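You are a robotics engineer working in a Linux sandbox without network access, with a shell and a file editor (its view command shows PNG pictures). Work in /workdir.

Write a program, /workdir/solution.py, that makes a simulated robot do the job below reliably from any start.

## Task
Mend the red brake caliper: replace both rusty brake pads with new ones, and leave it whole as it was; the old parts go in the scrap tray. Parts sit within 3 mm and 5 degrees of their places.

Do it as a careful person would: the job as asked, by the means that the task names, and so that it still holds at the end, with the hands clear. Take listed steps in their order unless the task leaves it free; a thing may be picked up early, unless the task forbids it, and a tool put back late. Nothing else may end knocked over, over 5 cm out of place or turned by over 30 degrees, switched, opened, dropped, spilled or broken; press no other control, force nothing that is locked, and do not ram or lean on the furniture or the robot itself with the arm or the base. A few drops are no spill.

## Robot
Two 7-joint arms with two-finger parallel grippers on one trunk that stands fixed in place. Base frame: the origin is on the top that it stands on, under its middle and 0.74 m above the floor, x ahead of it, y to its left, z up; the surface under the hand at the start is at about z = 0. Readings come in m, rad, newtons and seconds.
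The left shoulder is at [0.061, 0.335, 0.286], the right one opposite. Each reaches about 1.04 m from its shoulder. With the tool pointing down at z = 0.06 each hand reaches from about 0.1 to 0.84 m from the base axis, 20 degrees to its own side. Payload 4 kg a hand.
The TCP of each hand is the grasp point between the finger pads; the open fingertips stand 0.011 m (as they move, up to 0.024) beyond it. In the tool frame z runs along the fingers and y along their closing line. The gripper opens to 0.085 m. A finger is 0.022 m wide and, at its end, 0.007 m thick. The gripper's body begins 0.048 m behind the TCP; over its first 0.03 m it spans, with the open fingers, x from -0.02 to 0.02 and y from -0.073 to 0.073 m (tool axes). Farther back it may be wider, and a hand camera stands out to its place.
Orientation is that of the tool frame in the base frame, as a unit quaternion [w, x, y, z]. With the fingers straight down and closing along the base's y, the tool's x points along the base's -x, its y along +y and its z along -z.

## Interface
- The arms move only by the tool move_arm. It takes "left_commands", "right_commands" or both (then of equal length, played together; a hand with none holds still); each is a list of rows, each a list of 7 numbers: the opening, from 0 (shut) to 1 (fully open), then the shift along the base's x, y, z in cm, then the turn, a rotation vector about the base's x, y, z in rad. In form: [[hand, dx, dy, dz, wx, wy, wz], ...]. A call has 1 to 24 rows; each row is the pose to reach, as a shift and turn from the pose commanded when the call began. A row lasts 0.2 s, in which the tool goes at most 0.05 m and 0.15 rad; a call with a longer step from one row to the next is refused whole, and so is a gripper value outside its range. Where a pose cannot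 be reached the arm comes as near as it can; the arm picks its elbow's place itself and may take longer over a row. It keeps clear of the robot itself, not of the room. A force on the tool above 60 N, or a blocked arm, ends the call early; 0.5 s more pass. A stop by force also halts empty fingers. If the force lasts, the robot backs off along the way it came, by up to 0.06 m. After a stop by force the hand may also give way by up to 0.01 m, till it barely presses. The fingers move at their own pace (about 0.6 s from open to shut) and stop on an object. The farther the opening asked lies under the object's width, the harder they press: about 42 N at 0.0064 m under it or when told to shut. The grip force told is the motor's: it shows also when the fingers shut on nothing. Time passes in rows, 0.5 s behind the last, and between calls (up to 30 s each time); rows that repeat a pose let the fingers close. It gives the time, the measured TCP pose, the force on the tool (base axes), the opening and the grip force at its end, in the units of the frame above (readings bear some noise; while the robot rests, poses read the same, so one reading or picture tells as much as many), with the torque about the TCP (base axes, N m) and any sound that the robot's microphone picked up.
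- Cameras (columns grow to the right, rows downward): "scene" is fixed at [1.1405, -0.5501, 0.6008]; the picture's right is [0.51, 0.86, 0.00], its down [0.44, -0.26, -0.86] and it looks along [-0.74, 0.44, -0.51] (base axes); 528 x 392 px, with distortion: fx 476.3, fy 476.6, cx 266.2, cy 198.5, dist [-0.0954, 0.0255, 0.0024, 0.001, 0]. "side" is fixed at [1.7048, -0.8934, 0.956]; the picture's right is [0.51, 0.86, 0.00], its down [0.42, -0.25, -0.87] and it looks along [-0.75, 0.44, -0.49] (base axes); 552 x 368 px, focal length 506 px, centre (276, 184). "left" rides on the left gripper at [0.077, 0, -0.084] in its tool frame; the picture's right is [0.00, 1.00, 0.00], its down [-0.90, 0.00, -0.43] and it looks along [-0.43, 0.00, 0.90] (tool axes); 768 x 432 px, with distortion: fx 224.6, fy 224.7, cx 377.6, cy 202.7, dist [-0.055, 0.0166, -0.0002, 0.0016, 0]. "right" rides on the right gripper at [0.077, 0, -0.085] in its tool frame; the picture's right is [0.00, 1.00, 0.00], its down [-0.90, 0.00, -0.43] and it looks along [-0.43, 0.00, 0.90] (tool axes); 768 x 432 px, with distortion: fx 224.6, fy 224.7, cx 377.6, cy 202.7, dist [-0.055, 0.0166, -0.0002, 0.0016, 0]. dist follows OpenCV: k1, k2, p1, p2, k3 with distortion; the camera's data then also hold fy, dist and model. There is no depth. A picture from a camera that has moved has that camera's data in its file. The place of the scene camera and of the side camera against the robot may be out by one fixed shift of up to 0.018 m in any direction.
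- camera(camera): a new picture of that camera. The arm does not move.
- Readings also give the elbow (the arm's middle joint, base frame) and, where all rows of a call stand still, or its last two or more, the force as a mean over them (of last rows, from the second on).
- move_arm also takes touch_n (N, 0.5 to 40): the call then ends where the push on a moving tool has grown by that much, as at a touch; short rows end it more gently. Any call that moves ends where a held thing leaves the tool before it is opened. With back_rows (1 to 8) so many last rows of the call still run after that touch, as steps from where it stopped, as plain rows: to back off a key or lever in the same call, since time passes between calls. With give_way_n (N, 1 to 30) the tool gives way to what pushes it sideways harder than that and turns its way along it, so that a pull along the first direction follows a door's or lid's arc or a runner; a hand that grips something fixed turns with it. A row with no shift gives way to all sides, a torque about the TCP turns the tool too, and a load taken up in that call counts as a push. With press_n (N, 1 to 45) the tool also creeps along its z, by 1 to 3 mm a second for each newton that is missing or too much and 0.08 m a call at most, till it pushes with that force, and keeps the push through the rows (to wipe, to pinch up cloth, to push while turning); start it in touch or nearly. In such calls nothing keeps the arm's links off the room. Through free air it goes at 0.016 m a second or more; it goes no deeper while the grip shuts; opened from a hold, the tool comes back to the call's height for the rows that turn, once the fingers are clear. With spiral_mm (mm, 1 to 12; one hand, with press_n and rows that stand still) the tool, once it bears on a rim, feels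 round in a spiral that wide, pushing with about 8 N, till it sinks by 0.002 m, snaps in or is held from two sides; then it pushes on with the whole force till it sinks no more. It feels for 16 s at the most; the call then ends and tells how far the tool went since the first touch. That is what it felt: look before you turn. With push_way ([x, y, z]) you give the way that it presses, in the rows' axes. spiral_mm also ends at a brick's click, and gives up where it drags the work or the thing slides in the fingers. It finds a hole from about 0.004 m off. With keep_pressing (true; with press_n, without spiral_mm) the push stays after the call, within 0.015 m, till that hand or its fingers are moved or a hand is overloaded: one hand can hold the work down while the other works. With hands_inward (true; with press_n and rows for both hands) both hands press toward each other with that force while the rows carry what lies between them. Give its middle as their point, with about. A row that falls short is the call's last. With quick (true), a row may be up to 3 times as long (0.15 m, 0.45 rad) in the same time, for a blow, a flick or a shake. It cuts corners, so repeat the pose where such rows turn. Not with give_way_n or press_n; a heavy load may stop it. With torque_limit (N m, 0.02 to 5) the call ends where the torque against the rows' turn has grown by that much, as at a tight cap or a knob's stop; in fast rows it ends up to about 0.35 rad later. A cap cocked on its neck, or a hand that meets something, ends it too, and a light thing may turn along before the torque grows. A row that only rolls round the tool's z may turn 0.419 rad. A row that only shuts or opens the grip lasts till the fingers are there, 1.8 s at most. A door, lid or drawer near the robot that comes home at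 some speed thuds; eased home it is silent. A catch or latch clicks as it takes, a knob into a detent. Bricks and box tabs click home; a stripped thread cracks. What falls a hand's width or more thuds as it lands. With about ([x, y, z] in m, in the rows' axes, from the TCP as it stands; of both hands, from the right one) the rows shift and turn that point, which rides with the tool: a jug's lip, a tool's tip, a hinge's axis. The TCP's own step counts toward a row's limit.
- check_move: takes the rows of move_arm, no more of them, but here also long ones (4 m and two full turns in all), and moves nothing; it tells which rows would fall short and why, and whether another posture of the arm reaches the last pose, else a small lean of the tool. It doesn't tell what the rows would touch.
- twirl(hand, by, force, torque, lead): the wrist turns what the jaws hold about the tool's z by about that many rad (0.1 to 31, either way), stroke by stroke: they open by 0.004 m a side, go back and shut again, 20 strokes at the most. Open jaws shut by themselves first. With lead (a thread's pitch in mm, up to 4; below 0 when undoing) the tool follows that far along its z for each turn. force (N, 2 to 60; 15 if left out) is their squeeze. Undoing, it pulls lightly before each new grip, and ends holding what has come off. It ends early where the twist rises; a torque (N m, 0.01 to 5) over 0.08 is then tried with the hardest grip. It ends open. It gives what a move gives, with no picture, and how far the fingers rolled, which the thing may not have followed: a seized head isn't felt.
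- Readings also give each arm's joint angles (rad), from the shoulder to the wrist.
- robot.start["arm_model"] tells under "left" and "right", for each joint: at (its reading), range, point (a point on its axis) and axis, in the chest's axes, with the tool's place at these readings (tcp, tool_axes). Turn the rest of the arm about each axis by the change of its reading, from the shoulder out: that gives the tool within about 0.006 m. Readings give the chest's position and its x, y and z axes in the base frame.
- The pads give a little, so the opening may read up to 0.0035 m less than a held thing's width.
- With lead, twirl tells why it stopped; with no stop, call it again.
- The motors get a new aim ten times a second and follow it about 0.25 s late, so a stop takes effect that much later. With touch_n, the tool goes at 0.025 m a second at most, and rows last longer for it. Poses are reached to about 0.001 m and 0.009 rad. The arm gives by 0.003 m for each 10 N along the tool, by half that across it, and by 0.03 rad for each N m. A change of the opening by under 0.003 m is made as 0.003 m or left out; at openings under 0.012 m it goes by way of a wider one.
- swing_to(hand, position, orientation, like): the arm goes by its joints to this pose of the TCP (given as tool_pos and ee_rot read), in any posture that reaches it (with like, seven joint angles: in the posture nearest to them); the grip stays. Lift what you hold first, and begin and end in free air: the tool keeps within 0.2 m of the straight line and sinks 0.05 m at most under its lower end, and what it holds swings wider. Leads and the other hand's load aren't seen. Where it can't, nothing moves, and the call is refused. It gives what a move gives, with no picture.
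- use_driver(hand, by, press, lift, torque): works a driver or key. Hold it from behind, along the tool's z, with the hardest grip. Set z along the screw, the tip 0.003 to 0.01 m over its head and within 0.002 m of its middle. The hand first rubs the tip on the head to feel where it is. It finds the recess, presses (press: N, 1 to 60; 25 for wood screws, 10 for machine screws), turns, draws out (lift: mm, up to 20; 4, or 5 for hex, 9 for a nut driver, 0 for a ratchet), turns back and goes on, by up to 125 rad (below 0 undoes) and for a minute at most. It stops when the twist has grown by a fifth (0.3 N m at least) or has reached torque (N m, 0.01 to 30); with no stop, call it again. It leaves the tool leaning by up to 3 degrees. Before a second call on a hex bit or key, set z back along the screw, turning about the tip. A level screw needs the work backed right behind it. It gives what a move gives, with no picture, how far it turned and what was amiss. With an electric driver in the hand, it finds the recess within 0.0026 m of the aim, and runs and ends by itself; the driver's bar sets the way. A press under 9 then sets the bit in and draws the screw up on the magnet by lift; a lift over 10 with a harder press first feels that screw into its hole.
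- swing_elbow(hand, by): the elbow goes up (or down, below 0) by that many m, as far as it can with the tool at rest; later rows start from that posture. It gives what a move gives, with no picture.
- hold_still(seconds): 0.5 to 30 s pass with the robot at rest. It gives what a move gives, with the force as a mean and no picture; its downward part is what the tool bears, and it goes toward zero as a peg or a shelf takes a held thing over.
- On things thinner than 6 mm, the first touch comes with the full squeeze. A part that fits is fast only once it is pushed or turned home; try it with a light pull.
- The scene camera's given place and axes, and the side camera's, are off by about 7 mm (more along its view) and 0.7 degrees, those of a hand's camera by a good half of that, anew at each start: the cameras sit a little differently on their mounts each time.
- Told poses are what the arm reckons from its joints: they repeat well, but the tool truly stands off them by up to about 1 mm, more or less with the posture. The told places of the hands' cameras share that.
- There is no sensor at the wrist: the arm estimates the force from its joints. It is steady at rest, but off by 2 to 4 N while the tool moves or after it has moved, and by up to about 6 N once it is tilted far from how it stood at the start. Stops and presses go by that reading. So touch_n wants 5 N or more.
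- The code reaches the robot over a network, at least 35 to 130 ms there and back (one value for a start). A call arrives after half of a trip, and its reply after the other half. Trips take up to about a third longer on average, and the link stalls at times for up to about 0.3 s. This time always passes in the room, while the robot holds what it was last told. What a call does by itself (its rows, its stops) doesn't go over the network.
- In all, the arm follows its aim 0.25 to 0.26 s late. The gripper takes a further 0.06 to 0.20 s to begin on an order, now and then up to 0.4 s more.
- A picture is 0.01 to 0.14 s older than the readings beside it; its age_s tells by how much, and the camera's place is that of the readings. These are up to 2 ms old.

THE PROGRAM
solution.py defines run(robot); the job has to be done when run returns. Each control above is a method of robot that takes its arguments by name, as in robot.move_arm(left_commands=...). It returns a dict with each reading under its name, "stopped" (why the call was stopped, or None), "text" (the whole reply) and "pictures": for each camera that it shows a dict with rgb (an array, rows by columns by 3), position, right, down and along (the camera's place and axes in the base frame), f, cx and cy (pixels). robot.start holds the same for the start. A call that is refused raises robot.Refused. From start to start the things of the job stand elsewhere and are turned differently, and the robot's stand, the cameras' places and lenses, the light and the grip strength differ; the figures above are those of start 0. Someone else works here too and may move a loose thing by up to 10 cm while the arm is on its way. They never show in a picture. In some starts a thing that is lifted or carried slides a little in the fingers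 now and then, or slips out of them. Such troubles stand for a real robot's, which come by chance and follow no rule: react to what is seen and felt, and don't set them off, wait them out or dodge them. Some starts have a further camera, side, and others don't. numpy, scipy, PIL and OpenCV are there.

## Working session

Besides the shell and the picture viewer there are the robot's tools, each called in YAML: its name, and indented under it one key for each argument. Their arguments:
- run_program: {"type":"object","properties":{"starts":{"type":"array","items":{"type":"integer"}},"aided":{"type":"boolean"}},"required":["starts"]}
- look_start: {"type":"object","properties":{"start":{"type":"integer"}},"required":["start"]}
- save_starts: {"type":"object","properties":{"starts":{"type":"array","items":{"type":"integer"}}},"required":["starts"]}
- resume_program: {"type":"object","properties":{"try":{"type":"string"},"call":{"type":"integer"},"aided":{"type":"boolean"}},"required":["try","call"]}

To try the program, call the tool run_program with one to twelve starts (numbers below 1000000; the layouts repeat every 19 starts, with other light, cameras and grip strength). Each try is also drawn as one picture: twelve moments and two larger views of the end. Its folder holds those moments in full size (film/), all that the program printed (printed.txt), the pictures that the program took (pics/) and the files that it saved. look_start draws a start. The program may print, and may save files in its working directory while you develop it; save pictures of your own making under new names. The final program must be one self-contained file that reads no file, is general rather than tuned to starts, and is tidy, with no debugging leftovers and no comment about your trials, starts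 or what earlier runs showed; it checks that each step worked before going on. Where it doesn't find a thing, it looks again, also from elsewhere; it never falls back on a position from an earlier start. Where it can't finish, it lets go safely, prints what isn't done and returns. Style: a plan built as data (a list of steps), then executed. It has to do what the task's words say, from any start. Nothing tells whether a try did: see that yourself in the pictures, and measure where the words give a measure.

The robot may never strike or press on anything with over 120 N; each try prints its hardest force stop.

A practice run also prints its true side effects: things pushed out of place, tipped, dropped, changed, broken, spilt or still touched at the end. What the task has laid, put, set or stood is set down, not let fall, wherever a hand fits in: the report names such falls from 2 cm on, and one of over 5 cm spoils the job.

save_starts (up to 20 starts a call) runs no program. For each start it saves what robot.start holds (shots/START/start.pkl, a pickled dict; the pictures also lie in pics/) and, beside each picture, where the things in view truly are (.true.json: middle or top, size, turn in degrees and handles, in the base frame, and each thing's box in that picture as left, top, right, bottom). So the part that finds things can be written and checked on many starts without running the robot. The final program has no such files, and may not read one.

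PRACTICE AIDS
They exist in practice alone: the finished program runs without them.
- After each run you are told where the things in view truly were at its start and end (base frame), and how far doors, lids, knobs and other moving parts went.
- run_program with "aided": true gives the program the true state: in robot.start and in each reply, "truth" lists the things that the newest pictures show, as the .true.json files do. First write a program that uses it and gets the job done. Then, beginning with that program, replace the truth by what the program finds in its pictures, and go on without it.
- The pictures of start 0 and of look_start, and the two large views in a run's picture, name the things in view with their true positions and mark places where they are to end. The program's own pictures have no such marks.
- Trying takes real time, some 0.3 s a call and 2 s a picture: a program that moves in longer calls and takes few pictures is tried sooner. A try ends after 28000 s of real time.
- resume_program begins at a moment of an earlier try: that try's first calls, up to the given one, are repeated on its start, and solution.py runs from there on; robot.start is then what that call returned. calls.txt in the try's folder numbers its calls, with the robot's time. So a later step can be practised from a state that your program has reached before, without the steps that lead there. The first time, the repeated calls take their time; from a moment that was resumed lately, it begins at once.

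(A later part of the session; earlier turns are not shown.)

```bash
cd /workdir && sed -n 290,510p src/g_job.py
```

```text
        costs = -self.bench.clearance(apply(raised(ways, 3), part.hull), self.bench.others(part), 40).min(-1).sum(-1) / 3
        choice = not worker.held and part.centre[2] < 45 and worker.choose(part, part.touches(), ways, costs)
        worker.expect(choice, f"there is no way to move the {part.name}")
        hand.opening, start = 0, part.pose @ choice.grip.pose
        worker.go(hover(start))
        worker.feel(back(start), start @ shift(z=8), force=6, pace=3)
        hand.move(choice.goal @ inv(part.pose) @ hand.aim, pace=5, press_n=8)
        part.pose = choice.goal
        worker.expect(hand.move(hover(hand.pose), pace=10))

    def scrap(self, pad):
        """Leans the pad into a clear part of the tray and lets it slide off the fingers."""
        worker, goals, costs = self.worker, [], []
        if not worker.held:
            self.track_tray(worker.look(self.tray.centre, 230, 1, self.tray))
        for x, y, yaw, side in itertools.product(range(-40, 41, 10), (-12, 0, 12), range(0, 360, 30), SIDES):
            flat = shift(x, y, 4) @ turn("z", yaw) @ pad.rests[1 + (side < 0)]
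            margin = (np.array([81, 61]) - np.abs(apply(flat, pad.corners)[:, :2])).min()
            crowding = sum(max(0, 80 - norm(apply(self.tray.pose, (x, y, 5)) - other.centre)) for other in self.in_tray())
            for lean in (0, 45, 55) if margin > 4 else ():
                goals.append([self.tray.pose @ raised(flat, 2) @ turn("y", -side * lean)])
                costs.append(max(0, 12 - margin) / 5 + crowding / 10 + (40 - abs(x)) / 20 + (lean > 45))
        choice = worker.choose(pad, pad.grips, goals, costs, True)
        if not choice:
            return self.put_aside(pad)
        self.take(pad, choice.grip)
        worker.go(hover(choice.goal @ worker.grip.pose))
        if self.track_tray([worker.picture()]):
            worker.set_down(choice.goal)

    def fetch(self, part):
        """Takes the part so that it can be fitted and gives the goal; else sets it down for a new grip."""
        worker = self.worker
        choice = (not worker.held or worker.grip.exact) and worker.choose(part, [grip for grip in part.grips if grip.exact], *part.targets())
        if not choice:
            return self.put_aside(part)
        self.take(part, choice.grip)
        return choice.goal

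    def fit(self, part):
        """Lowers a pad, the spring or the clip into its seat, shifting it a little when it catches."""
        worker, hand, entry = self.worker, self.worker.hand, part.ENTRY
        goal = self.fetch(part)
        if goal is None:
            return

        def tool(offset):
            return shift(*part.seat[:3, :3] @ (np.array(offset) + (*trim, 0))) @ goal @ worker.grip.pose

        def height():
            return (hand.pose @ inv(worker.grip.pose))[2, 3] - goal[2, 3]

        for attempt, trim in enumerate(itertools.islice(part.trims, entry.tries)):
            worker.feel(tool(entry.way[0]), force=20) if attempt else worker.go(tool(entry.way[0]))
            hand.settle(tool(entry.way[0]))
            if not worker.feel(*map(tool, entry.way[1:]), pace=3):
                continue
            hand.settle(tool(entry.way[-1]))
            hand.heard = ""
            worker.feel(tool((*entry.way[-1][:2], -5)), force=8, pace=2.5)
            if entry.force and height() < entry.entered and "snap" not in hand.heard:
                worker.feel(tool((*entry.way[-1][:2], -14)), force=entry.force, pace=2)
            if entry.sound in hand.heard and height() < entry.landed:
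                worker.expect(hand.move(raised(hand.pose, 0.5)))
                return worker.release()
        worker.grip = worker.grip._replace(exact=False)
        raise Mishap(f"the {part.name} does not go in")

    def work(self, pin, end):
        """Grips a pin that is in its hole, straightens it, and twists it along till it stands out by so much."""
        worker, out = self.worker, pin.stand_out()
        head, neck = (51 - np.clip(min(out, end), 0, 4), 11, 7, 17), (23.5, 6, 12, 11)
        for station, width, lead, swing in (neck, head) if end > 90 else (head, neck):
            choice = worker.choose(pin, pin.grips_at(station, width), [pin.stroke(out, end, swing)])
            if choice:
                worker.grasp(pin, choice.grip)
                worker.expect(worker.hand.move(choice.goal @ inv(pin.pose) @ worker.hand.aim, pace=4))
                return worker.twist(pin.seat, end - out, lead, swing)
        raise Mishap(f"the {pin.name} is out of reach")

    def draw(self, pin):
        """Twists the pin out, first by its head, then with the fingers behind the head."""
        worker, out = self.worker, pin.stand_out()
        if out is not None and out < 28:
            self.work(pin, 34)
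            return worker.release()
        if out is not None:
            self.work(pin, 98)
            if pin.stand_out() is not None:
                return worker.release()
            pin.unroll(-worker.hand.pose[:3, 2])
            worker.grip = worker.grip._replace(pose=inv(pin.pose) @ worker.hand.pose, rise=7, exact=False)
            worker.lift()
        self.put_aside(pin)

    def insert(self, pin):
        """Starts the pin in its hole; one that is in it is pushed on, or twisted if it is askew or pushing did not do."""
        worker, out = self.worker, pin.stand_out()
        if out is None:
            return self.start(pin)
        if out > pin.pushed_from - 3 or norm(pin.tilts()) > 4:
            pin.pushed_from = np.inf
            self.work(pin, max(out - 30, 0) - 0.5)
            return worker.release()
        pin.pushed_from, pin.pose = out, pin.in_hole(out)
        knuckles = [grip._replace(pose=grip.pose @ shift(y=2), opening=0) for grip in pin.grips_at(68, 0, depth=15)]
        choice = worker.choose(pin, knuckles, [pin.stroke(out, -7, 0)])
        worker.expect(choice, f"the {pin.name} is out of reach")
        worker.hand.opening = 0
        worker.go(hover(pin.pose @ choice.grip.pose))
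        worker.approach(pin.pose @ choice.grip.pose)
        worker.shove(pin.seat, out + 5)
        pin.pose = pin.seat
        worker.expect(worker.hand.move(hover(worker.hand.aim), pace=10))

    def start(self, pin):
        """Feels the tip into the hole, and twists the pin in till the hole bears it."""
        worker, hand = self.worker, self.worker.hand
        goal = self.fetch(pin)
        if goal is None:
            return
        worker.go(raised(goal, 10) @ worker.grip.pose)
        for z, y in itertools.islice(pin.trims, 6):
            before = shift(*pin.seat[:3, :3] @ (0, y, z)) @ goal
            worker.feel(before @ worker.grip.pose, force=25)
            hand.settle(before @ worker.grip.pose)
            worker.feel(before @ shift(-20) @ worker.grip.pose, force=7, pace=2)
            if (inv(pin.seat) @ pin.pose)[0, 3] < 86.7:
                worker.twist(pin.pose, 48 - (inv(pin.seat) @ pin.pose)[0, 3], 7, 14)
                slides = [pin.pose @ shift(slide) for slide in range(0, 41, 2)]
                search(pin, [worker.picture()], self.bench.others(pin), slides, pin.pose[:3, :3], SLACK)
                if (inv(pin.seat) @ pin.pose)[0, 3] < 80:
                    pin.pushed_from = np.inf
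                    return worker.release()
                break
        worker.feel(goal @ worker.grip.pose, force=40)
        worker.grip = worker.grip._replace(exact=False)
        raise Mishap(f"the {pin.name} does not go in")

    # Running the plan

    def perform(self, step):
        """Looks and acts in turn till the part is seen to be where the step wants it."""
        part, worker, trouble = self.parts[step.part], self.worker, None
        worker.hand.troubles.clear()
        for _ in range(24):
            try:
                worker.unwind()
                if not worker.held:
                    self.find(part, 4 if trouble else 2)
                    if step.is_done(self, part):
                        return
                step.act(self, part)
            except Mishap as mishap:
                trouble = mishap
                self.recover()
        raise GiveUp(trouble or f"the {part.name} did not stay in place")

    def recover(self):
        """Gets the hand clear after a mishap. It keeps a load that it still has, unless that is stuck."""
        worker, hand = self.worker, self.worker.hand
        part, up = worker.held, raised(hand.aim, np.clip(180 - hand.aim[2, 3], 0, 70))
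        stuck = isinstance(part, Pin) and part.stand_out() is not None
        if part and (stuck or not worker.is_holding() or not hand.move(up, pace=8, touch_n=25)):
            hand.jaws(worker.grip.opening)
            worker.held, landing = None, self.bench.landing(part, part.pose, part.centre[2])
            part.pose = part.pose if stuck or landing is None else landing
        if not hand.move(up, pace=8, touch_n=15) and not hand.stopped:
            hand.swing(worker.home())

    def withdraw(self):
        """Sets down whatever is still held, if need be right where it is, and takes the hand away."""
        worker, hand = self.worker, self.worker.hand
        for _ in range(3):
            try:
                if worker.held:
                    self.put_aside(worker.held)
                hand.opening = Hand.WIDE
                return worker.go(worker.home())
            except (Mishap, self.robot.Refused):
                self.recover()
        if worker.held:
            start = hand.aim
            hand.move(raised(start, -start[2, 3]), touch_n=8)
            hand.jaws(worker.grip.opening)
            hand.move(start, pace=10)


Step = namedtuple("Step", "words part act is_done")

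PLAN = [
    Step("pull the clip off", "clip", Job.put_aside, Job.is_out),
    Step("draw the first pin", "first pin", Job.draw, Job.is_out),
    Step("draw the second pin", "second pin", Job.draw, Job.is_out),
    Step("lift the spring off", "spring", Job.put_aside, Job.is_out),
    Step("scrap the first old pad", "first old pad", Job.scrap, Job.is_scrapped),
    Step("scrap the second old pad", "second old pad", Job.scrap, Job.is_scrapped),
    Step("fit the first new pad", "first new pad", Job.fit, Job.is_seated),
    Step("fit the second new pad", "second new pad", Job.fit, Job.is_seated),
    Step("put the spring back", "spring", Job.fit, Job.is_seated),
    Step("push the first pin home", "first pin", Job.insert, Job.is_seated),
    Step("push the second pin home", "second pin", Job.insert, Job.is_seated),
    Step("snap the clip on", "clip", Job.fit, Job.is_seated),
]


def run(robot):
    job, remaining = Job(robot), list(PLAN)
    try:
        job.survey()
        while remaining:
            job.perform(remaining[0])
            remaining.pop(0)
        print("Both pads are replaced and the caliper is whole again.")
    except (GiveUp, Mishap, robot.Refused) as reason:
        print(f"Stopped, because {reason}. Not done: {'; '.join(step.words for step in remaining)}.")
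    finally:
        if job.worker:
            job.withdraw()
```

```bash
cd /workdir && cat src/e_bench.py
```

```text
# ---------------------------------------------------------------------------------------- bench

class Bench:
    """What stands where.

    Whatever is neither bare wood nor a known thing counts as a hill. Amid the wood it has upright
    sides, and is the higher the broader it is.
    """

    CELL, HALF, HILL = 5, 1100, 290

    def __init__(self, body, things):
        self.body, self.things = body, [body, *things]
        line = np.arange(-self.HALF, self.HALF, self.CELL, float)
        self.grid = np.stack(np.meshgrid(line, line, [0], indexing="ij"), -1)[:, :, 0]
        self.wood = self.bare = self.free = np.zeros(self.grid.shape[:2], bool)
        self.hills = np.full(self.free.shape, self.HILL)

    def cells(self, points):
        cells = np.clip(np.rint((points[..., :2] + self.HALF) / self.CELL), 0, len(self.grid) - 1).astype(int)
        return cells[..., 0], cells[..., 1]

    def others(self, *things):
        return [thing for thing in self.things if thing.pose is not None and thing not in things]

    def is_bare(self, points, camera):
        """Whether the points lie on bare wood, with no hill between them and the camera."""
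        ways = np.linspace(points, camera, 12)[1:-2]
        return self.bare[self.cells(points)] & np.all(ways[..., 2] >= self.hills[self.cells(ways)], 0)

    def distance(self, mask):
        """For each cell of the mask, how far it is to the nearest cell outside it."""
        return cv2.distanceTransform(mask.astype(np.uint8), cv2.DIST_L2, 5) * self.CELL

    def cover(self, groups):
        """The cells within the convex outlines of groups of points."""
        mask = np.zeros(self.free.shape, np.uint8)
        for points in filter(len, groups):
            cv2.fillConvexPoly(mask, cv2.convexHull(np.ascontiguousarray(np.int32(self.cells(points)[::-1]).T)), 1)
        return mask > 0

    def footprints(self, things):
        return self.cover(apply(thing.pose, thing.corners) for thing in things)

    def paint(self, view, colour, height=0):
        """Where on a level plane the view shows the colour; not a number where it shows nothing."""
        plane = self.grid + [0, 0, height]
        pixels, depth = view.project(plane)
        near = view.shows(pixels) & (depth > 0) & (norm(plane - view.pose[:3, 3], axis=-1) < 3 * view.pose[2, 3])
        column, row = np.rint(pixels[near]).astype(int).T
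        painted = np.full(self.free.shape, np.nan, np.float32)
        painted[near] = likeness(view.tones[row, column], colour)
        return painted

    def widen(self, mask, things):
        """The mask with the footprints of the things, and without small gaps."""
        mask = mask | (self.distance(~self.footprints(things)) < 15)
        return cv2.morphologyEx(np.uint8(mask), cv2.MORPH_CLOSE, np.ones((5, 5))) > 0

    def learn(self, views):
        """Takes as bare the wood that the views show and that under known things; around the robot it is free, too."""
        for view in views:
            wood = cv2.morphologyEx(np.uint8(self.paint(view, "wood") > 0.5), cv2.MORPH_OPEN, np.ones((3, 3)))
            self.wood = self.wood | (wood > 0)
        self.bare = self.widen(self.bare | self.wood, self.others(self.body))
        self.free = self.widen(self.bare, [self.body])
        gaps = self.distance(~self.free & self.cover([self.grid[self.wood]]))
        walls = np.minimum(20 * gaps, 4 * cv2.dilate(gaps, np.ones((25, 25))))
        self.hills = np.minimum(np.maximum(walls, 2.5 * self.distance(~self.free)), self.HILL)

    def patches(self, thing, marks, count=3):
        """Poses at which the thing's footprint covers a patch of marks that has none around it."""
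        middle, half, merits = len(self.grid) // 2, thing.corners[:, :2].max(0), []
        near = self.grid[middle - 30:middle + 31, middle - 30:middle + 31]
        for yaw in range(0, 180, 10):
            beyond = (np.abs(apply(turn("z", -yaw), near)[..., :2]) - half).max(-1)
            inside, around = beyond < -5, (beyond > 10) & (beyond < 30)
            merits.append(cv2.filter2D(np.float32(marks), -1, inside / inside.sum() - 2 * around / around.sum()))
        yaws, merit = 10 * np.argmax(merits, 0), np.max(merits, 0)
        for _ in range(count):
            cell = np.unravel_index(merit.argmax(), merit.shape)
            merit[norm(self.grid - self.grid[cell], axis=-1) < 100] = -np.inf
            yield shift(*self.grid[cell]) @ turn("z", yaws[cell])

    def clearance(self, points, things, margins=0, hilly=True, far=40):
        """How far each point is from the bench and, less its margin, from the things; negative inside them."""
        flat = points.reshape(-1, 3)
        room = np.full(len(flat), float(far))
        for thing in things:
            local = apply(inv(thing.pose), flat)
            near = np.flatnonzero(np.all((local > thing.corners.min(0) - far) & (local < thing.corners.max(0) + far), 1))
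            for solid in thing.solids if len(near) else ():
                room[near] = np.minimum(room[near], (local[near] @ solid.planes[:, :3].T + solid.planes[:, 3]).max(1))
        return np.minimum(room.reshape(points.shape[:-1]) - margins, points[..., 2] - hilly * self.hills[self.cells(points)])

    def landing(self, part, pose, fall):
        """Where the part comes to rest if it sinks straight down from about that pose, or None if not so soon."""
        poses = raised(pose, np.arange(-fall, 10, 0.25))
        free = self.clearance(apply(poses, part.hull), self.others(part), hilly=False).min(1) > -0.1
        return poses[np.flatnonzero(~free)[-1] + 1] if free[-1] and not free.all() else None

    def spots(self, part, rest, near, shoulder):
        """Poses within reach in which the part would rest well clear of everything, and a cost for each."""
        openness, reach = self.distance(self.free), norm(self.grid[..., :2] - shoulder[:2], axis=-1)
        room = np.minimum(openness - 25, self.distance(~self.footprints(self.others(part))))
        own_side = np.abs(self.grid[..., 1] - shoulder[1]) < 480
        places = self.grid[::4, ::4][((room > 30) & (reach < 900) & own_side)[::4, ::4]]
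        ways = np.linspace(places, near, 16)[:12]
        costs = (norm(ways[0, :, :2] - near[:2], axis=1) / 150 + np.maximum(reach[self.cells(places)] - 780, 0) / 80
                 + np.maximum(130 - openness[self.cells(ways)].min(0), 0) / 50)
        best = np.argsort(costs)[:600]
        turns = np.array([turn("z", yaw) @ rest @ twin for yaw in range(0, 360, 15) for twin in part.TWINS])
        poses = (np.array([shift(*place) for place in places[best]]).reshape(-1, 1, 4, 4) @ turns).reshape(-1, 4, 4)
        least = room[self.cells(apply(poses, part.hull))].min(1)
        costs = np.repeat(costs[best], len(turns)) + np.clip(50 - least, 0, None) / 20
        return poses[least > 18], costs[least > 18]


# ---------------------------------------------------------------------------------------- parts

# The tool's pose in the part's frame, the part's width there, the opening to come with, how far the
# hand may stay above that pose, a cost, and whether the part can be put into the caliper like that.
Grip = namedtuple("Grip", "pose width opening rise cost exact")

# The way into a seat as offsets from it, the height from which on the part has entered, the force that
# then takes it home, the height and the sound that tell so, and how many catches a grip on it bears.
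Entry = namedtuple("Entry", "way entered force landed sound tries")

# Where to try next, across the seat, when a part catches.
TRIMS = (0, 0), (0, 0), (0, 1.5), (0, -1.5), (-1.2, 0), (1.2, 0), (-0.6, 2.8), (-0.6, -2.8)


def reach_for(point, lean, yaw, depth):
    """A tool pose that comes down on the point, which ends up depth beyond its centre point."""
    return shift(*point) @ lean @ turn("z", yaw) @ DOWN @ shift(z=-depth)


class Part(Thing):
    """A loose thing with its ways to be held and to lie, the handiest one first.

    TWINS are the turns that leave it looking the same, LEANS are the turns from which it falls into the
    handiest way, and MERIT is how well it has to match the pictures.
    """

    TWINS, LEANS, MERIT = (np.eye(4),), (), 0.8

    def __init__(self, name, solids, grips, rests):
        super().__init__(name, solids)
        self.seat, self.trims, self.been = None, itertools.cycle(TRIMS), []
        self.grips = [grip._replace(pose=twin @ grip.pose) for grip in grips for twin in self.TWINS]
        self.rests, self.leans = [*map(self.on_bench, rests)], [*map(self.on_bench, self.LEANS)]
        self.lies = self.rests[:1] + self.leans + self.rests[1:]
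        self.hull = np.vstack([self.skin[0][::8], self.corners[ConvexHull(self.corners).vertices]])

    def on_bench(self, lie):
        return shift(*-apply(lie, self.middle)[:2], -apply(lie, self.corners)[:, 2].min()) @ lie

    def bench_grips(self, rests, tilt):
        """The grips that clear the bench in one of the rests and lean no more than tilt, each also as it sits then."""
        for rest, twin, grip in itertools.product(rests, self.TWINS, self.grips):
            tool = rest @ twin @ grip.pose
            rise = max(1.5 - apply(tool, hand_points(grip.width))[:, 2].min(), 0)
            if rise < grip.rise + 1 and -tool[2, 2] > np.cos(np.radians(tilt)):
                yield grip, grip._replace(pose=inv(rest @ twin) @ raised(tool, rise))

    def touches(self):
        """Ways to put the shut fingers on the top of the part."""
        tops = apply(self.pose, self.skin[0][self.skin[1] @ self.pose[2, :3] > 0.7])
        leans = np.eye(4), *(turn(axis, lean) for axis in "xy" for lean in both(20))
        return [Grip(inv(self.pose) @ reach_for(top, turn("z", yaw) @ lean, 0, 26), 0, 0, 0, norm(top - self.centre) / 20 + (k > 0), False)
                for top in tops[::len(tops) // 12 + 1] for yaw in range(0, 360, 30) for k, lean in enumerate(leans)]

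    def way_out(self):
        """The shift that frees the part before it can be lifted."""
        return np.eye(4)

    def is_at(self, pose, millimetres, degrees):
        return any(norm(apply(pose @ twin, self.middle) - self.centre) < millimetres
                   and norm(gap(pose @ twin, self.pose)[3:]) < np.radians(degrees) for twin in self.TWINS)

    def is_seated(self):
        return self.is_at(self.seat, 2.2, 4.5)

    def targets(self):
        """The ways to bring the part to its seat, each as the poses to pass, and their costs; best is as it sat."""
        return [[self.seat @ twin] for twin in self.TWINS], 5 * np.arange(len(self.TWINS))

    def doubles(self):
        """The poses in which the part would look much the same as it does now."""
        return [self.pose]

    def toppled(self):
        """The part turned about its middle onto each of its rests, with the degrees it takes, nearest first."""
        results = []
        for twin, rest in itertools.product(self.TWINS, self.rests):
            up = self.pose[:3, :3] @ (twin @ inv(rest))[:3, 2]
            axis, angle = np.cross(up, [0, 0, 1]), np.arccos(np.clip(up[2], -1, 1))
            tilt = nudge([0, 0, 0, *axis / (norm(axis) + 1e-9) * angle])
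            results.append((shift(*self.centre) @ tilt @ shift(*-self.centre) @ self.pose, np.degrees(angle)))
        return sorted(results, key=lambda result: result[1])


class Pad(Part):
    """It enters clear of the caliper's bosses, and then slides down along them."""

    MERIT = 0.55
    ENTRY = Entry([(4, 0, 72), (4, 0, 52), (-0.4, 0, 52)], 24, 18, 7, "", 1)

    def __init__(self, name, colour, thickness):
        faces, edges = (thickness, thickness + 11, 3), (76, Hand.WIDE, 13)
        grips = [Grip(reach_for((thickness / 2, 0, 40), turn("x", lean), yaw, 17), *faces, abs(lean) / 20, True)
                 for lean in (0, -5, 5, -12, 12) for yaw in (90, -90)]
        grips += [Grip(reach_for((width / 2, side * y, z), turn("x", -side * lean), yaw, depth), width, width + 11, 3, cost, False)
                  for y, z, width, depth, cost, leans in ((22, 28, thickness, 12, 2, (45, 90, 135)), (27, 57, 5, 18, 3, range(-45, 91, 22)),
                                                          (27, 10, thickness, 17, 3, range(68, 181, 22)))
                  for side in SIDES for lean in leans for yaw in (90, -90)]
        grips += [Grip(reach_for((4, 0, 34), turn("y", lean), yaw, 7), *edges, 1.5, False)
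                  for lean in (0, -20, 20, -45, 45, -65, 65, -90, 90, -115, 115, -135, 135) for yaw in (0, 180)]
        super().__init__(name, pad_shape(colour, thickness), grips, [np.eye(4), turn("y", 90), turn("y", -90)])


class Clip(Part):
    TWINS = np.eye(4), turn("z", 180)
    ENTRY = Entry([(-1.5, 0, 30), (-1.5, 0, 19), (0, 0, 19)], 12, 40, 12, "snap", len(TRIMS))

    def __init__(self, name):
        grips = [Grip(reach_for((0, 0, 8), turn("y", -lean), yaw, 19), 20, 27, 12, cost + (yaw != 0), lean < 40)
                 for lean, cost in ((30, 0), (20, 0.8), (45, 0.4), (0, 1), (65, 2), (90, 2), (120, 2)) for yaw in (0, 180)]
        grips += [Grip(reach_for((0, 0, -8), turn("y", -lean), yaw, 12), 72, 82, 12, 3, False) for lean in range(0, 181, 30) for yaw in (0, 180)]
        grips += [Grip(reach_for((0, y, z), turn("x", lean), yaw, 17), width, width + 12, 3, 3.5, False)
                  for y, z, width, leans in ((0, 9, 6, range(-60, 61, 30)), (-27, -7, 2, range(30, 181, 30))) for lean in leans for yaw in (90, -90)]
        super().__init__(name, clip_shape(), grips, [turn("y", 90)])


class Spring(Part):
    TWINS, LEANS, MERIT = (np.eye(4), turn("z", 180)), (turn("y", 35), turn("y", 55)), 1.1
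    ENTRY = Entry([(0, 0, 30), (0, 0, 12)], 0, 0, 1.8, "", len(TRIMS))

    def __init__(self, name):
        grips = [Grip(reach_for((0, 0, 16), turn("z", yaw) @ turn("y", lean), 0, 18), 14, 26, 3, abs(lean) / 20 + yaw / 180, abs(lean) < 30)
                 for yaw in (0, 90) for lean in (0, -20, 20, -45, 45)]
        grips += [Grip(reach_for((0, 0, 8), turn("y", lean), yaw, 12), 71, 83, 5, 2.5, False) for lean in range(0, 181, 15) for yaw in (0, 180)]
        grips += [Grip(reach_for((0, 24, 7.5), turn("x", lean), yaw, 17), 16, 28, 3, 3.5, False) for lean in range(-210, 31, 30) for yaw in (90, -90)]
        super().__init__(name, spring_shape(), grips, [np.eye(4), turn("y", 143.3), turn("y", 180)])


class Pin(Part):
    """Being round, it is always reckoned as turned so that its y axis is level.

    While it stands far out, it can tilt in the outer hole, whose middle lies HOLE along its seat.
    """

    LEANS = turn("y", -45), turn("y", 45)
    ROLLS = 0, -12, 12, -22, 22, -30, 30
    HOLE = 30.6

    def __init__(self, name):
        grips = [grip._replace(cost=grip.cost + cost, rise=7) for station, cost in ((3, 0), (14, 0.6)) for grip in self.grips_at(station, 6, (0,))]
        grips += [grip._replace(cost=grip.cost / 2 + 1.5 + abs(station - 15) / 30, opening=width + 8, rise=7, exact=False)
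                  for station, width in ((45, 11), (23, 6), (0, 6), (-20, 6), (-38, 6))
                  for grip in self.grips_at(station, width, (0, -24, 24, -45, 45), (0, -18, 18, -38, 38), 18)]
        super().__init__(name, pin_shape(), grips, [turn("y", -PIN_SLOPE)])
        self.pushed_from = np.inf

    @staticmethod
    def grips_at(station, width, rolls=ROLLS, pitches=(0, -15, 15), depth=17):
        return [Grip(reach_for((station, 0, 0), turn("x", roll) @ turn("y", pitch), yaw, depth), width, width + 15, 0,
                     abs(roll) / 20 + abs(pitch) / 15 + (yaw == 0) / 4, True)
                for roll in rolls for pitch in pitches for yaw in (180, 0)]

    def unroll(self, up=(0, 0, 1)):
        _, y, z = np.array(up) @ self.pose[:3, :3]
        self.pose = self.pose @ turn("x", np.degrees(np.arctan2(-y, z)))

    def stand_out(self):
        """How far the pin stands out of its seat, or None if it is not in that hole."""
        along, *aside = apply(inv(self.pose) @ self.seat, (self.HOLE, 0, 0))
        return self.HOLE - along if along > -57.5 and norm(aside) < 6 and norm(self.tilts()) < 45 else None

    def tilts(self):
        """By how many degrees the head droops and points aside."""
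        x, y, z = self.pose[:3, 0] @ self.seat[:3, :3]
        return np.degrees(np.arctan2([-z, y], x))

    def in_hole(self, out, droop=0, aside=0):
        return self.seat @ shift(self.HOLE) @ turn("z", aside) @ turn("y", droop) @ shift(out - self.HOLE)

    def way_out(self):
        depth, *aside = apply(inv(self.seat) @ self.pose, (-52, 0, 0))
        return shift(*self.pose[:3, 0] * (43 - depth)) if 0 < depth < 39 and norm(aside) < 6 else np.eye(4)

    def stroke(self, start, end, swing, roll=0):
        """The poses that the pin passes when it is worked along its hole."""
        return [self.in_hole(out) @ turn("x", roll + angle) for out in (start, end) for angle in (0, -swing, swing)]

    def targets(self):
        return [self.stroke(97, 50, 14, roll) for roll in self.ROLLS], np.abs(self.ROLLS) / 20

    def lodgings(self):
        """The poses that the pin can have in its hole."""
        tilts = list(itertools.product(range(-36, 37, 3), repeat=2))
        return [self.in_hole(out, *tilt) for out in range(0, 88, 2) for tilt in tilts
                if norm(tilt) <= np.interp(out, [30, 70, 82], [0, 6, 38])]

    def is_at(self, pose, millimetres, degrees):
        return norm(pose[:3, 3] - self.pose[:3, 3]) < millimetres and pose[:3, 0] @ self.pose[:3, 0] > np.cos(np.radians(degrees))

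    def is_seated(self):
        return self.is_at(self.seat, 1.5, 4.5)

    def doubles(self):
        self.unroll()
        return [self.pose @ shift(slide) @ turn("z", yaw) @ turn("y", slope)
                for slide in range(-60, 61, 5) for yaw in (0, 180) for slope in range(-40, 41, 20)]

    def toppled(self):
        self.unroll()
        return super().toppled()


@cache
def hand_points(opening, spacing=5):
    """Points on the fingers, the camera and the wrist, in the tool's frame."""
    solids = hand_shape(opening)
    wrist = [Solid("hand", box((35, 100), both(25), (-112, -68))), Solid("hand", lathe(2, (0, 0), (-80, 42), (-140, 50), (-330, 50))),
             Solid("hand", lathe(2, (0, 0), (-135, 70), (-185, 70)))]
    return np.vstack([*(solid.points for solid in solids + wrist), surface(solids[1::2], spacing)[0],
                      surface(solids[::2], 2.4 * spacing)[0], surface(wrist, 5.6 * spacing)[0]])
```

```bash
cd /workdir && cat dev/lq.sh dev/build.sh; cat dev/hooks.py 2>/dev/null | head -150; ls dev; ls runs/037_start191
```

```text
#!/bin/bash
# lq.sh run from to [include-regex]
awk -v a=$2 -v b=$3 '$1>=a && $1<=b' /workdir/runs/$1/log.txt | grep -E "${4:-measure|choose|grasped|MISHAP|release|INJECTED|REFUSED|=====|slow}" | sed -E 's/ +/ /g; s/\[ /[/g; s/ \]/]/g; s/^ ?([0-9]+) [0-9.]+/\1/; s/move_arm //; s/(first|second) //; s/true yaw/ty/; s/([0-9]{2,})\.[0-9]*/\1/g; s/ q \[.*//' | cut -c1-${W:-130} | uniq -f1 -c | sed -E 's/^ +1 //'
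#!/bin/bash
# usage: build.sh final | build.sh dev [UNTIL] [try step]
cd /workdir; cat src/*.py > solution.py
if [ "$1" != final ]; then cat dev/hooks.py >> solution.py; echo "DROPS = ${DROPS:-0}; SEED = ${SEED:-0}; UNTIL = ${2:-None}; RESUME = ('$3', ${4:-0}, ${5:-0})" >> solution.py; fi
[ -n "$3" ] && python3 -c "import pickle;print('call',pickle.load(open('$3/step$4.pkl','rb'))['calls'])"
python3 -m py_compile solution.py


# ---- dev hooks
import pickle, time, traceback, os
import warnings; warnings.filterwarnings("ignore", message="Gimbal")
np.set_printoptions(precision=1, suppress=True, linewidth=200)
_LOG = open("log.txt", "w"); _S = dict(calls=0, t=0, truth=[], pics=0, job=None, depth=0)
def log(*a):
    print(f"{_S['calls']:4d} {_S['t']:6.1f} " + "  " * _S['depth'] + " ".join(f"{x:.2f}" if isinstance(x, (float, np.floating)) else str(x) for x in a), file=_LOG, flush=True)
class Spy:
    def __init__(s, robot, start): s.r, s.start, s.Refused = robot, start, robot.Refused
    def __getattr__(s, name):
        if name.startswith('__'): raise AttributeError(name)
        def call(**k):
            try: r = getattr(s.r, name)(**k)
            except s.Refused as e: log("REFUSED", name, str(e)[:200]); raise
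            _S['calls'] += 1; _S['t'] = r.get('time_s', _S['t'])
            if name == 'camera':
                t = r.get('truth') or []; _S['truth'] = t['things'] if isinstance(t, dict) else t; _S['pics'] += 1
            side = 'left' if 'left_commands' in k or k.get('hand') == 'left' else 'right'
            extra = [l[:150] for l in r['text'].split('\n') if 'heard' in l or 'out of reach' in l or 'refus' in l]
            stop = r['stopped'] or ''
            if (stop or extra) and name != 'camera':
                log("  !", name, 1000 * np.array(r[side + '_tool_pos']), np.array(r[side + '_force']), f"touch {k.get('touch_n')}" if 'asked' in stop else stop[:110], *extra)
            return r
        return call
_NAMES = {'clip': 'pin clip', 'spring': 'cross spring', 'pin': 'pad pin', 'old pad': 'rusty brake pad', 'new pad': 'new brake pad', 'scrap tray': 'scrap tray'}
def terr(p):
    name = [v for k, v in _NAMES.items() if p.name.endswith(k)]
    ts = [t for t in _S['truth'] if name and t['name'] == name[0]]
    if not ts or p.pose is None: return ''
    t = min(ts, key=lambda t: norm(1e3 * np.array(t['centre']) - p.centre))
    return f"err {p.centre - 1e3 * np.array(t['centre'])} true yaw {t['yaw']} tilt {t['tilt']}"
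def show(p):
    if p.pose is None: return 'None'
    s = f"{p.centre} ypr {Rotation.from_matrix(p.pose[:3, :3]).as_euler('ZYX', True)}"
    if getattr(p, 'seat', None) is not None and norm(p.seat[:3, 3] - p.pose[:3, 3]) < 110: s += f" seat {(inv(p.seat) @ p.pose)[:3, 3]}"
    return s + ' ' + terr(p)
def trace(cls, name, after=None, before=None):
    f = getattr(cls, name)
    def g(self, *a, **k):
        if before: before(self, *a)
        _S['depth'] += bool(before); t0 = time.process_time()
        try: r = f(self, *a, **k)
        except (Mishap, GiveUp) as e:
            if not getattr(e, 'logged', 0): log("MISHAP in", name, e); e.logged = 1
            raise
        finally: _S['depth'] -= bool(before)
        if after: after(self, r, *a)
        if time.process_time() - t0 > 12 and not before: log("slow", name, time.process_time() - t0)
        return r
    setattr(cls, name, g)
def state(job):
    w = job.worker
    return dict(poses={t.name: (t.pose, getattr(t, 'seat', None)) for t in job.bench.things}, lens=w.lens, wood=w.wood, side=w.hand.side, aim=w.hand.aim,
                opening=w.hand.opening, held=w.held and w.held.name, grip=w.grip and tuple(w.grip), calls=_S['calls'], pose=w.hand.pose, width=w.hand.width, angles=w.hand.angles,
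                maps=[np.packbits(job.bench.wood), np.packbits(job.bench.free)])
def restore(job, d):
    for t in job.bench.things: t.pose, t.seat = d['poses'].get(t.name, (t.pose, None))
    b = job.bench; b.wood = np.unpackbits(d['maps'][0]).reshape(b.free.shape) > 0; b.learn([])
    hand = [h for h in job.hands if h.side == d['side']][0]; w = job.worker = Worker(hand, b)
    w.lens, w.wood, hand.aim, hand.opening, w.held, w.grip = d['lens'], d['wood'], d['aim'], d['opening'], job.parts.get(d['held']), d['grip'] and Grip(*d['grip'])
    hand.pose, hand.width, hand.angles = d['pose'], d['width'], d['angles']
def _picture(self):
    p = self.robot.camera(camera=self.side)["pictures"][self.side]
    if _S['job'] and _S['job'].worker:
        os.makedirs('v', exist_ok=True)
        pickle.dump(dict(p, rgb=cv2.imencode('.png', p['rgb'])[1].ravel(), state=state(_S['job']), truth=_S['truth']), open(f"v/{_S['calls']:04d}.pkl", 'wb'))
    return p
Hand.picture = _picture
_best_fit, _search = best_fit, search
def best_fit(thing, *a, **k):
    r = _best_fit(thing, *a, **k); log("  fit", thing.name, r, show(thing)); return r
def search(thing, *a, **k):
    r = _search(thing, *a, **k); log("  search", thing.name, *r, show(thing)); return r
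def _step(job, step):
    log("=====", step.words, 'cpu', time.process_time(), 'pics', _S['pics']); pickle.dump(state(job), open(f"step{[s.words for s in PLAN].index(step.words)}.pkl", 'wb'))
def _choice(w, r, part, *a):
    if not r: return log("choose: none")
    tool = r[1] @ r[0].pose
    log("choose grip", r[0].pose[:3, 3], r[0].pose[:3, 2] * 10, 'w', r[0].width, 'cost', r[0].cost, 'goal', r[1][:3, 3], 'tool z', tool[:3, 2] * 10, 'q', w.hand.posture(tool))
trace(Job, 'perform', before=_step)
trace(Job, 'calibrate', lambda j, r, *a: log("calibrate", r, show(j.caliper), gap(np.eye(4), j.worker.lens) * [1, 1, 1, 57, 57, 57]))
trace(Job, 'measure', lambda j, r, p, v: log("measure", p.name, r, show(p)))
trace(Job, 'recover', before=lambda j: log("recover"))
trace(Job, 'find', before=lambda j, p, n: log("find", p.name))
trace(Worker, 'choose', _choice)
trace(Worker, 'pair', lambda w, r, p, *a: len(a) == 5 and _choice(w, r, p))
trace(Job, 'drag', before=lambda j, p: log('drag', p.name))
trace(Worker, 'grasp', lambda w, r, p, g: log("grasped", p.name, w.hand.pose[:3, 3], 'w', w.hand.width, 'q', w.hand.angles))
trace(Worker, 'release', before=lambda w: log("release", w.held.name, show(w.held).split(' err')[0], w.hand.force))
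trace(Worker, 'twist', lambda w, r, ax, d, *a: log("twist", d, '->', r, w.hand.force))
trace(Worker, 'shove', lambda w, r, ax, d: log("shove", d, (inv(ax) @ w.hand.pose)[:3, 3], w.hand.force))
trace(Job, 'judge', lambda j, r, *a: log("  judge", r[0]))
_feel = Worker.feel
def feel(w, *g, **k):
    r = _feel(w, *g, **k)
    if not r and w.held and w.held.seat is not None and norm(w.held.pose[:3, 3] - w.held.seat[:3, 3]) < 120: log("felt", w.held.name, (inv(w.held.seat) @ w.held.pose)[:3, 3], k.get('force'))
    return r
Worker.feel = feel
_shove = Worker.shove
def shove(w, ax, d):
    move = w.hand.move
    def m(*g, **k): r = move(*g, **k); log("   shoving", (inv(ax) @ w.hand.pose)[:3, 3], w.hand.force @ ax[:3, :3]); return r
    w.hand.move = m
    try: _shove(w, ax, d)
    finally: del w.hand.move
Worker.shove = shove
for _n in ('start', 'fit', 'take', 'put_aside', 'scrap', 'draw', 'insert'):
    for _k, _s in enumerate(PLAN):
        if _s.act is getattr(Job, _n): PLAN[_k] = _s._replace(act=lambda j, p, _n=_n: getattr(j, _n)(p))
    trace(Job, _n)
trace(Worker, 'go'); trace(Worker, 'viewpoints'); trace(Job, 'spot')
import sys
_LINES = set()
def _line(code, n):
    if code.co_filename.endswith('solution.py'): _LINES.add(n)
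    return sys.monitoring.DISABLE
try:
    sys.monitoring.use_tool_id(3, 'cov'); sys.monitoring.register_callback(3, sys.monitoring.events.LINE, _line); sys.monitoring.set_events(3, sys.monitoring.events.LINE)
except Exception as e: log('no coverage', e)
_play, _lift = Hand.play, Worker.lift
def lift(w):
    r = _S['rng']; _S['drop'] = None
    if r.random() < DROPS and _S.get('drops', 0) < 6 and w.held.name != _S.get('dropped'):
        _S['drop'] = r.uniform(15, 68) if r.random() < 0.5 else r.uniform(75, 220); _S['from'] = w.hand.pose[:3, 3]; _S['what'] = w.held
    return _lift(w)
def play(hand, poses, **o):
    w = _S['job'] and _S['job'].worker
    if w and w.hand is hand and w.held and _S.get('drop') is not None and w.held is _S['what']:
        far = [k for k, p in enumerate(poses) if norm(p[:3, 3] - _S['from']) > _S['drop']]
        if far:
            if not _play(hand, poses[:far[0] + 1], **o): return False
            _S['drop'] = None; _S['drops'] = _S.get('drops', 0) + 1; _S['dropped'] = w.held.name; log('INJECTED DROP', w.held.name, hand.pose[:3, 3])
            hand.opening = min(w.grip.width + 10, 85); _play(hand, [hand.aim] * 5); hand.opening = 0; _play(hand, [hand.aim])
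            hand.stopped = 'injected'; hand.text += ' left the tool'; return False
    if not (w and w.held): _S['drop'] = None
    return _play(hand, poses, **o)
Hand.play, Worker.lift = play, lift
_init, _survey, _run = Job.__init__, Job.survey, run
def _new_init(self, robot): _init(self, robot); _S['job'] = self
Job.__init__ = _new_init
def run(robot):
    global PLAN
    start = robot.start
    if RESUME[0]:
        d = pickle.load(open(f"/workdir/{RESUME[0]}/step{RESUME[1]}.pkl", 'rb')); start = pickle.load(open(f"/workdir/{RESUME[0]}/start.pkl", 'rb'))
        if len(RESUME) > 2 and RESUME[2]: d = pickle.load(open(f"/workdir/{RESUME[0]}/v/{RESUME[2]:04d}.pkl", 'rb'))['state']
        _S['calls'] = d['calls']; Job.survey = lambda job: restore(job, d); done = PLAN[:RESUME[1]]
        _perform = Job.perform; Job.perform = lambda job, step: None if step in done and not _S.get('on') else (_S.update(on=1), _perform(job, step))
base.py
build.sh
builds
e1.py
e10.py
e11.py
e12.py
e13.py
e14.py
e15.py
e16.py
e17.py
e18.py
e2.py
e20.py
e21.py
e22.py
e23.py
e24.py
e25.py
e26.py
e27.py
e28.py
e29.py
e3.py
e30.py
e31.py
e4.py
e5.py
e6.py
e7.py
e8.py
e9.py
ed.py
geo.py
hand0.py
hooks.py
kin.py
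lenses.pkl
lg.sh
lib.py
lq.sh
m1.py
m2.py
m3.py
merits.py
mock.py
mock2.py
mockall.sh
mont.py
moved.py
rect.py
sum.py
views.py
calls.txt
film
film.png
lines.pkl
log.txt
pics
printed.txt
solution.py
start.pkl
step0.pkl
step1.pkl
step2.pkl
step3.pkl
step4.pkl
step5.pkl
step6.pkl
v
```

```bash
cd /workdir && W=190 dev/lq.sh 037_start191 330 520 'measure|choose|grasped|MISHAP|release|INJECTED|REFUSED|=====|slow|!' | head -60
```

```text
330 choose grip [4. 0. 57] [0. 0. -10] w 8 cost 0.40 goal [213 -341 14] tool z [-1.8 -6.8 -7.1]
338 grasped old pad [165 -92 96] w 7.90
342 INJECTED DROP old pad [227 -290 90]
344 MISHAP in scrap the old pad slipped out of the fingers
353 measure old pad True [225 -315 35] ypr [77 -0. 0.] err [0.4 0.1 -0.4] ty 77 tilt 0
353 ===== scrap the old pad cpu 62 pics 54
359 measure old pad True [164 -48 72] ypr [-89 0. 0.] seat [0. 0. 0.] err [-0.1 1. 0.5] ty -90 tilt 0
363 choose grip [4. 1.5 56] [0. -0.9 -10] w 8 cost 0.30 goal [209 -356 14] tool z [0.9 7. -7.]
373 grasped old pad [166 -48 97] w 7.90
381 ! [199 -399 59] [2.1 0.9 -3.1] touch 6
381 release old pad [202 -381 41] ypr [-104 45 0.2] [2.1 0.9 -3.1]
388 measure old pad True [205 -385 7.6] ypr [42 89 147] err [0.4 -0.2 -0.4] ty -15 tilt 90
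388 ===== fit the new pad cpu 67 pics 60
395 measure new pad True [145 137 35] ypr [-90 -0.2 -0.3] err [0.1 -0.2 -0.3] ty -90 tilt 0
395 choose grip [7.5 0. 57] [0. -0. -10] w 15 cost 0.71 goal [165 -96 40] tool z [0. 0. -10]
406 grasped new pad [145 137 60] w 14
408 ! [169 23 173] [0.4 0.5 0.6] stopped in row 20 (right hand): the held thing left the tool; the commanded pose is now the measured one heard: thud
408 MISHAP in go the new pad slipped out of the fingers
418 measure new pad True [98 65 7.6] ypr [-21 -90 0.] err [0.3 0.4 -0.4] ty -23 tilt 90
418 choose: none
418 choose grip [39 1.2 1.8] [-9.4 0.5 3.4] w 0 cost 2.20 goal [85 65 0.1] tool z [-3. 1.7 -9.4]
422 ! [127 55 38] [0.1 0.2 1.7] touch 6
424 ! [126 55 38] [0.2 -0.6 0.1] touch 6
432 measure new pad True [61 77 7.5] ypr [-23 -90 0.] err [0.9 0.4 -0.5] ty -25 tilt 90
432 choose: none
432 choose grip [39 1.5 1.8] [-9.4 0.4 3.4] w 0 cost 2.36 goal [59 96 0.] tool z [-3. 1.7 -9.4]
435 ! [90 66 38] [-0.9 0.2 -0.5] touch 6
437 ! [90 66 38] [-0.9 0.2 0.1] touch 6
447 measure new pad True [29 108 7.6] ypr [-22 -90 0.] err [-0.4 0.6 -0.4] ty -25 tilt 90
447 choose: none
447 choose grip [39 6. 2.4] [-9.4 -1.3 3.2] w 0 cost 2.64 goal [37 134 0.1] tool z [-3.4 0. -9.4]
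450 ! [60 102 41] [1.6 1. 2.] touch 6
452 ! [60 102 41] [1.7 1.1 1.4] touch 6
462 measure new pad True [9.2 142 7.6] ypr [-18 -90 0.] err [1.2 -0.7 -0.4] ty -20 tilt 90
      4 462 choose: none
462 choose grip [19 -0. 31] [-9.1 -0. 4.2] w 76 cost 2.21 goal [443 -391 0.] tool z [2.1 -3.7 -9.1]
462 slow pair 77
475 grasped new pad [11 141 17] w 76
482 ! [459 -418 18] [0.9 0. -0.7] touch 6
484 ! [459 -418 17] [0.3 -1.3 0.7] touch 6
484 release new pad [460 -420 7.4] ypr [67 -89 52] [0.3 -1.3 0.7]
486 slow put_aside 79
486 slow fit 79
496 measure new pad True [461 -420 7.4] ypr [120 -90 0.] err [0. -0.3 -0.6] ty 119 tilt 90
496 choose: none
496 choose grip [19 -0. 38] [-7.1 0. -7.1] w 76 cost 2.43 goal [132 -561 0.] tool z [-6.8 -1.8 -7.1]
508 grasped new pad [464 -426 17] w 76
510 INJECTED DROP new pad [405 -445 94]
512 MISHAP in go the new pad slipped out of the fingers
```

View /workdir/runs/037_start191/film.png

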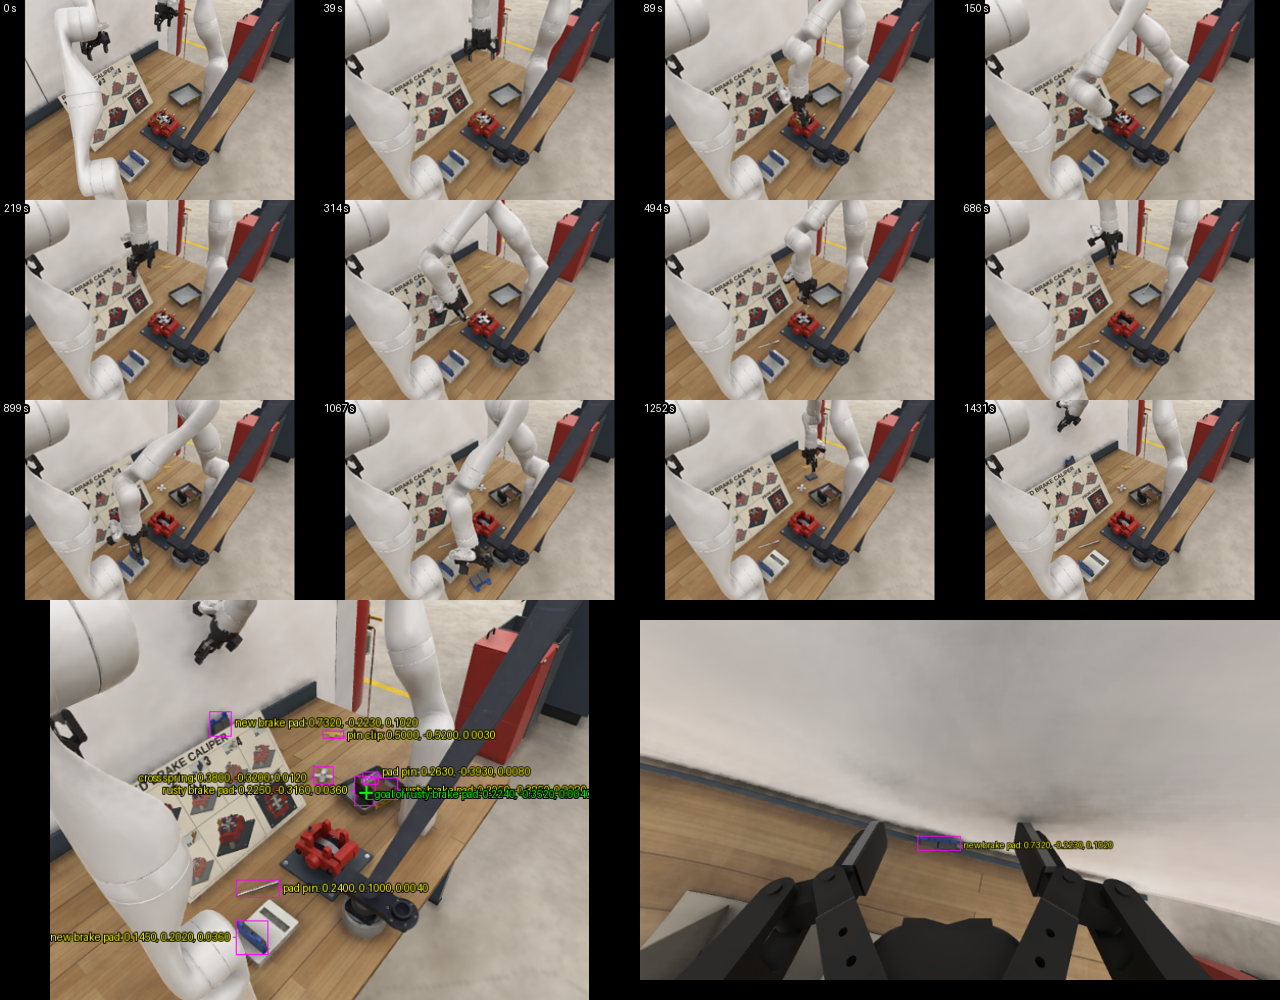

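```bash
cd /workdir && W=150 dev/lq.sh 037_start191 512 560 'measure|choose|grasped|MISHAP|release|INJECTED|REFUSED|=====|!' | head -14; echo; W=150 dev/lq.sh 037_start199 430 520 'measure|choose|grasped|MISHAP|release|INJECTED|REFUSED|=====|!' | head -24; echo; W=150 dev/lq.sh 037_start198 1 2000 'measure|MISHAP|INJECTED|=====' | tail -60 | head -16
```

```text
512 MISHAP in go the new pad slipped out of the fingers
523 measure new pad True [407 -453 7.6] ypr [161 -90 0.] err [-0.7 -0.1 -0.4] ty 160 tilt 90
523 choose: none
523 choose grip [19 0. 37] [-9.1 0. -4.2] w 76 cost 1.50 goal [603 -566 0.] tool z [4.5 -7.8 -4.2]
536 grasped new pad [412 -454 17] w 76
539 ! [731 -384 358] [-3.2 -0.4 -1.5] stopped in row 17 (right hand): the force on the tool passed its limit at 72 N (the readings are from after th
539 MISHAP in go the arm was stopped
541 choose grip [17 0. 37] [-9.1 0. -4.2] w 76 cost 0 goal [561 -587 0.] tool z [2.3 -8.7 -4.2]
542 ! [724 -337 363] [-2.1 1.5 -0.1] stopped in row 16 (right hand): the arm was blocked (hand on something outside); the commanded pose is now the
542 MISHAP in go the arm was stopped
544 choose grip [17 0. 37] [-9.1 0. -4.2] w 76 cost 0 goal [561 -587 0.] tool z [2.3 -8.7 -4.2]
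545 ! [727 -283 359] [-3.7 1.2 0.3] stopped in row 17 (right hand): the arm was blocked (hand on something outside); the commanded pose is now the
545 MISHAP in go the arm was stopped
547 choose grip [17 0. 37] [-9.1 0. -4.2] w 76 cost 0 goal [561 -587 0.] tool z [2.3 -8.7 -4.2]

430 grasped new pad [737 154 61] w 14
433 INJECTED DROP new pad [585 128 177]
435 MISHAP in go the new pad slipped out of the fingers
446 measure new pad True [539 28 7.6] ypr [90 90 0.] 
      2 446 choose: none
446 MISHAP in drag there is no way to move the new pad
459 measure new pad True [539 29 7.6] ypr [90 90 0.] 
      2 459 choose: none
459 MISHAP in drag there is no way to move the new pad
472 measure new pad True [539 29 7.4] ypr [91 90 0.] 
      2 472 choose: none
472 MISHAP in drag there is no way to move the new pad
485 measure new pad True [539 29 7.6] ypr [91 90 0.] 
      2 485 choose: none
485 MISHAP in drag there is no way to move the new pad
498 measure new pad True [539 29 7.6] ypr [90 90 0.] 
      2 498 choose: none
498 MISHAP in drag there is no way to move the new pad
511 measure new pad True [539 29 7.5] ypr [90 90 0.] 
      2 511 choose: none
511 MISHAP in drag there is no way to move the new pad

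38 ===== pull the clip off cpu 12 pics 11
43 measure clip True [570 134 106] ypr [-180 0. 0.] seat [0. -0. 0.] err [-0.6 -0.2 0.] ty 180 tilt 0
70 measure clip True [261 -99 2.9] ypr [-105 -90 0.] err [-0.8 -0.3 -0.1] ty -105 tilt 90
70 ===== draw the pin cpu 18 pics 15
75 measure pin True [527 162 95] ypr [-180 0. 0.] seat [0.6 0. 0.] err [-1. 0.3 -0.1] ty 88 tilt 90
112 ! [441 157 110] [-0.1 1.6 1.9] stopped in row 5 (left hand): the held thing left the tool; the commanded pose is now the measured one
112 MISHAP in twist the pin slipped out of the fingers
122 measure pin True [504 162 95] ypr [-180 0. 0.] seat [22 -0. 0.] err [-0.2 0.3 -0.1] ty 87 tilt 90
152 measure pin True [497 162 95] ypr [179 -0.4 0.] seat [30 0. -0.] err [0.2 0.3 -0.1] ty 86 tilt 91
198 measure pin True [380 102 4.2] ypr [-104 -1.7 0.] err [-0.2 0. 0.2] ty 173 tilt 88
198 ===== draw the pin cpu 27 pics 29
203 measure pin True [527 107 95] ypr [-180 0. 0.] seat [0. 0. 0.] err [-0.3 -0.7 -0.1] ty 88 tilt 90
230 measure pin True [496 107 95] ypr [-179 -0.5 0.] seat [31 0. 0.] err [-0.4 -0.7 -0.1] ty -83 tilt 91
262 measure pin True [659 199 4.4] ypr [90 -1.7 0.] err [-0.1 -0.5 0.4] ty 172 tilt 88
262 ===== lift the spring off cpu 31 pics 35
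267 measure spring True [529 134 95] ypr [-180 0. 0.] seat [-0. 0. 0.] err [-0.6 0.8 0.2] ty 179 tilt 0
```

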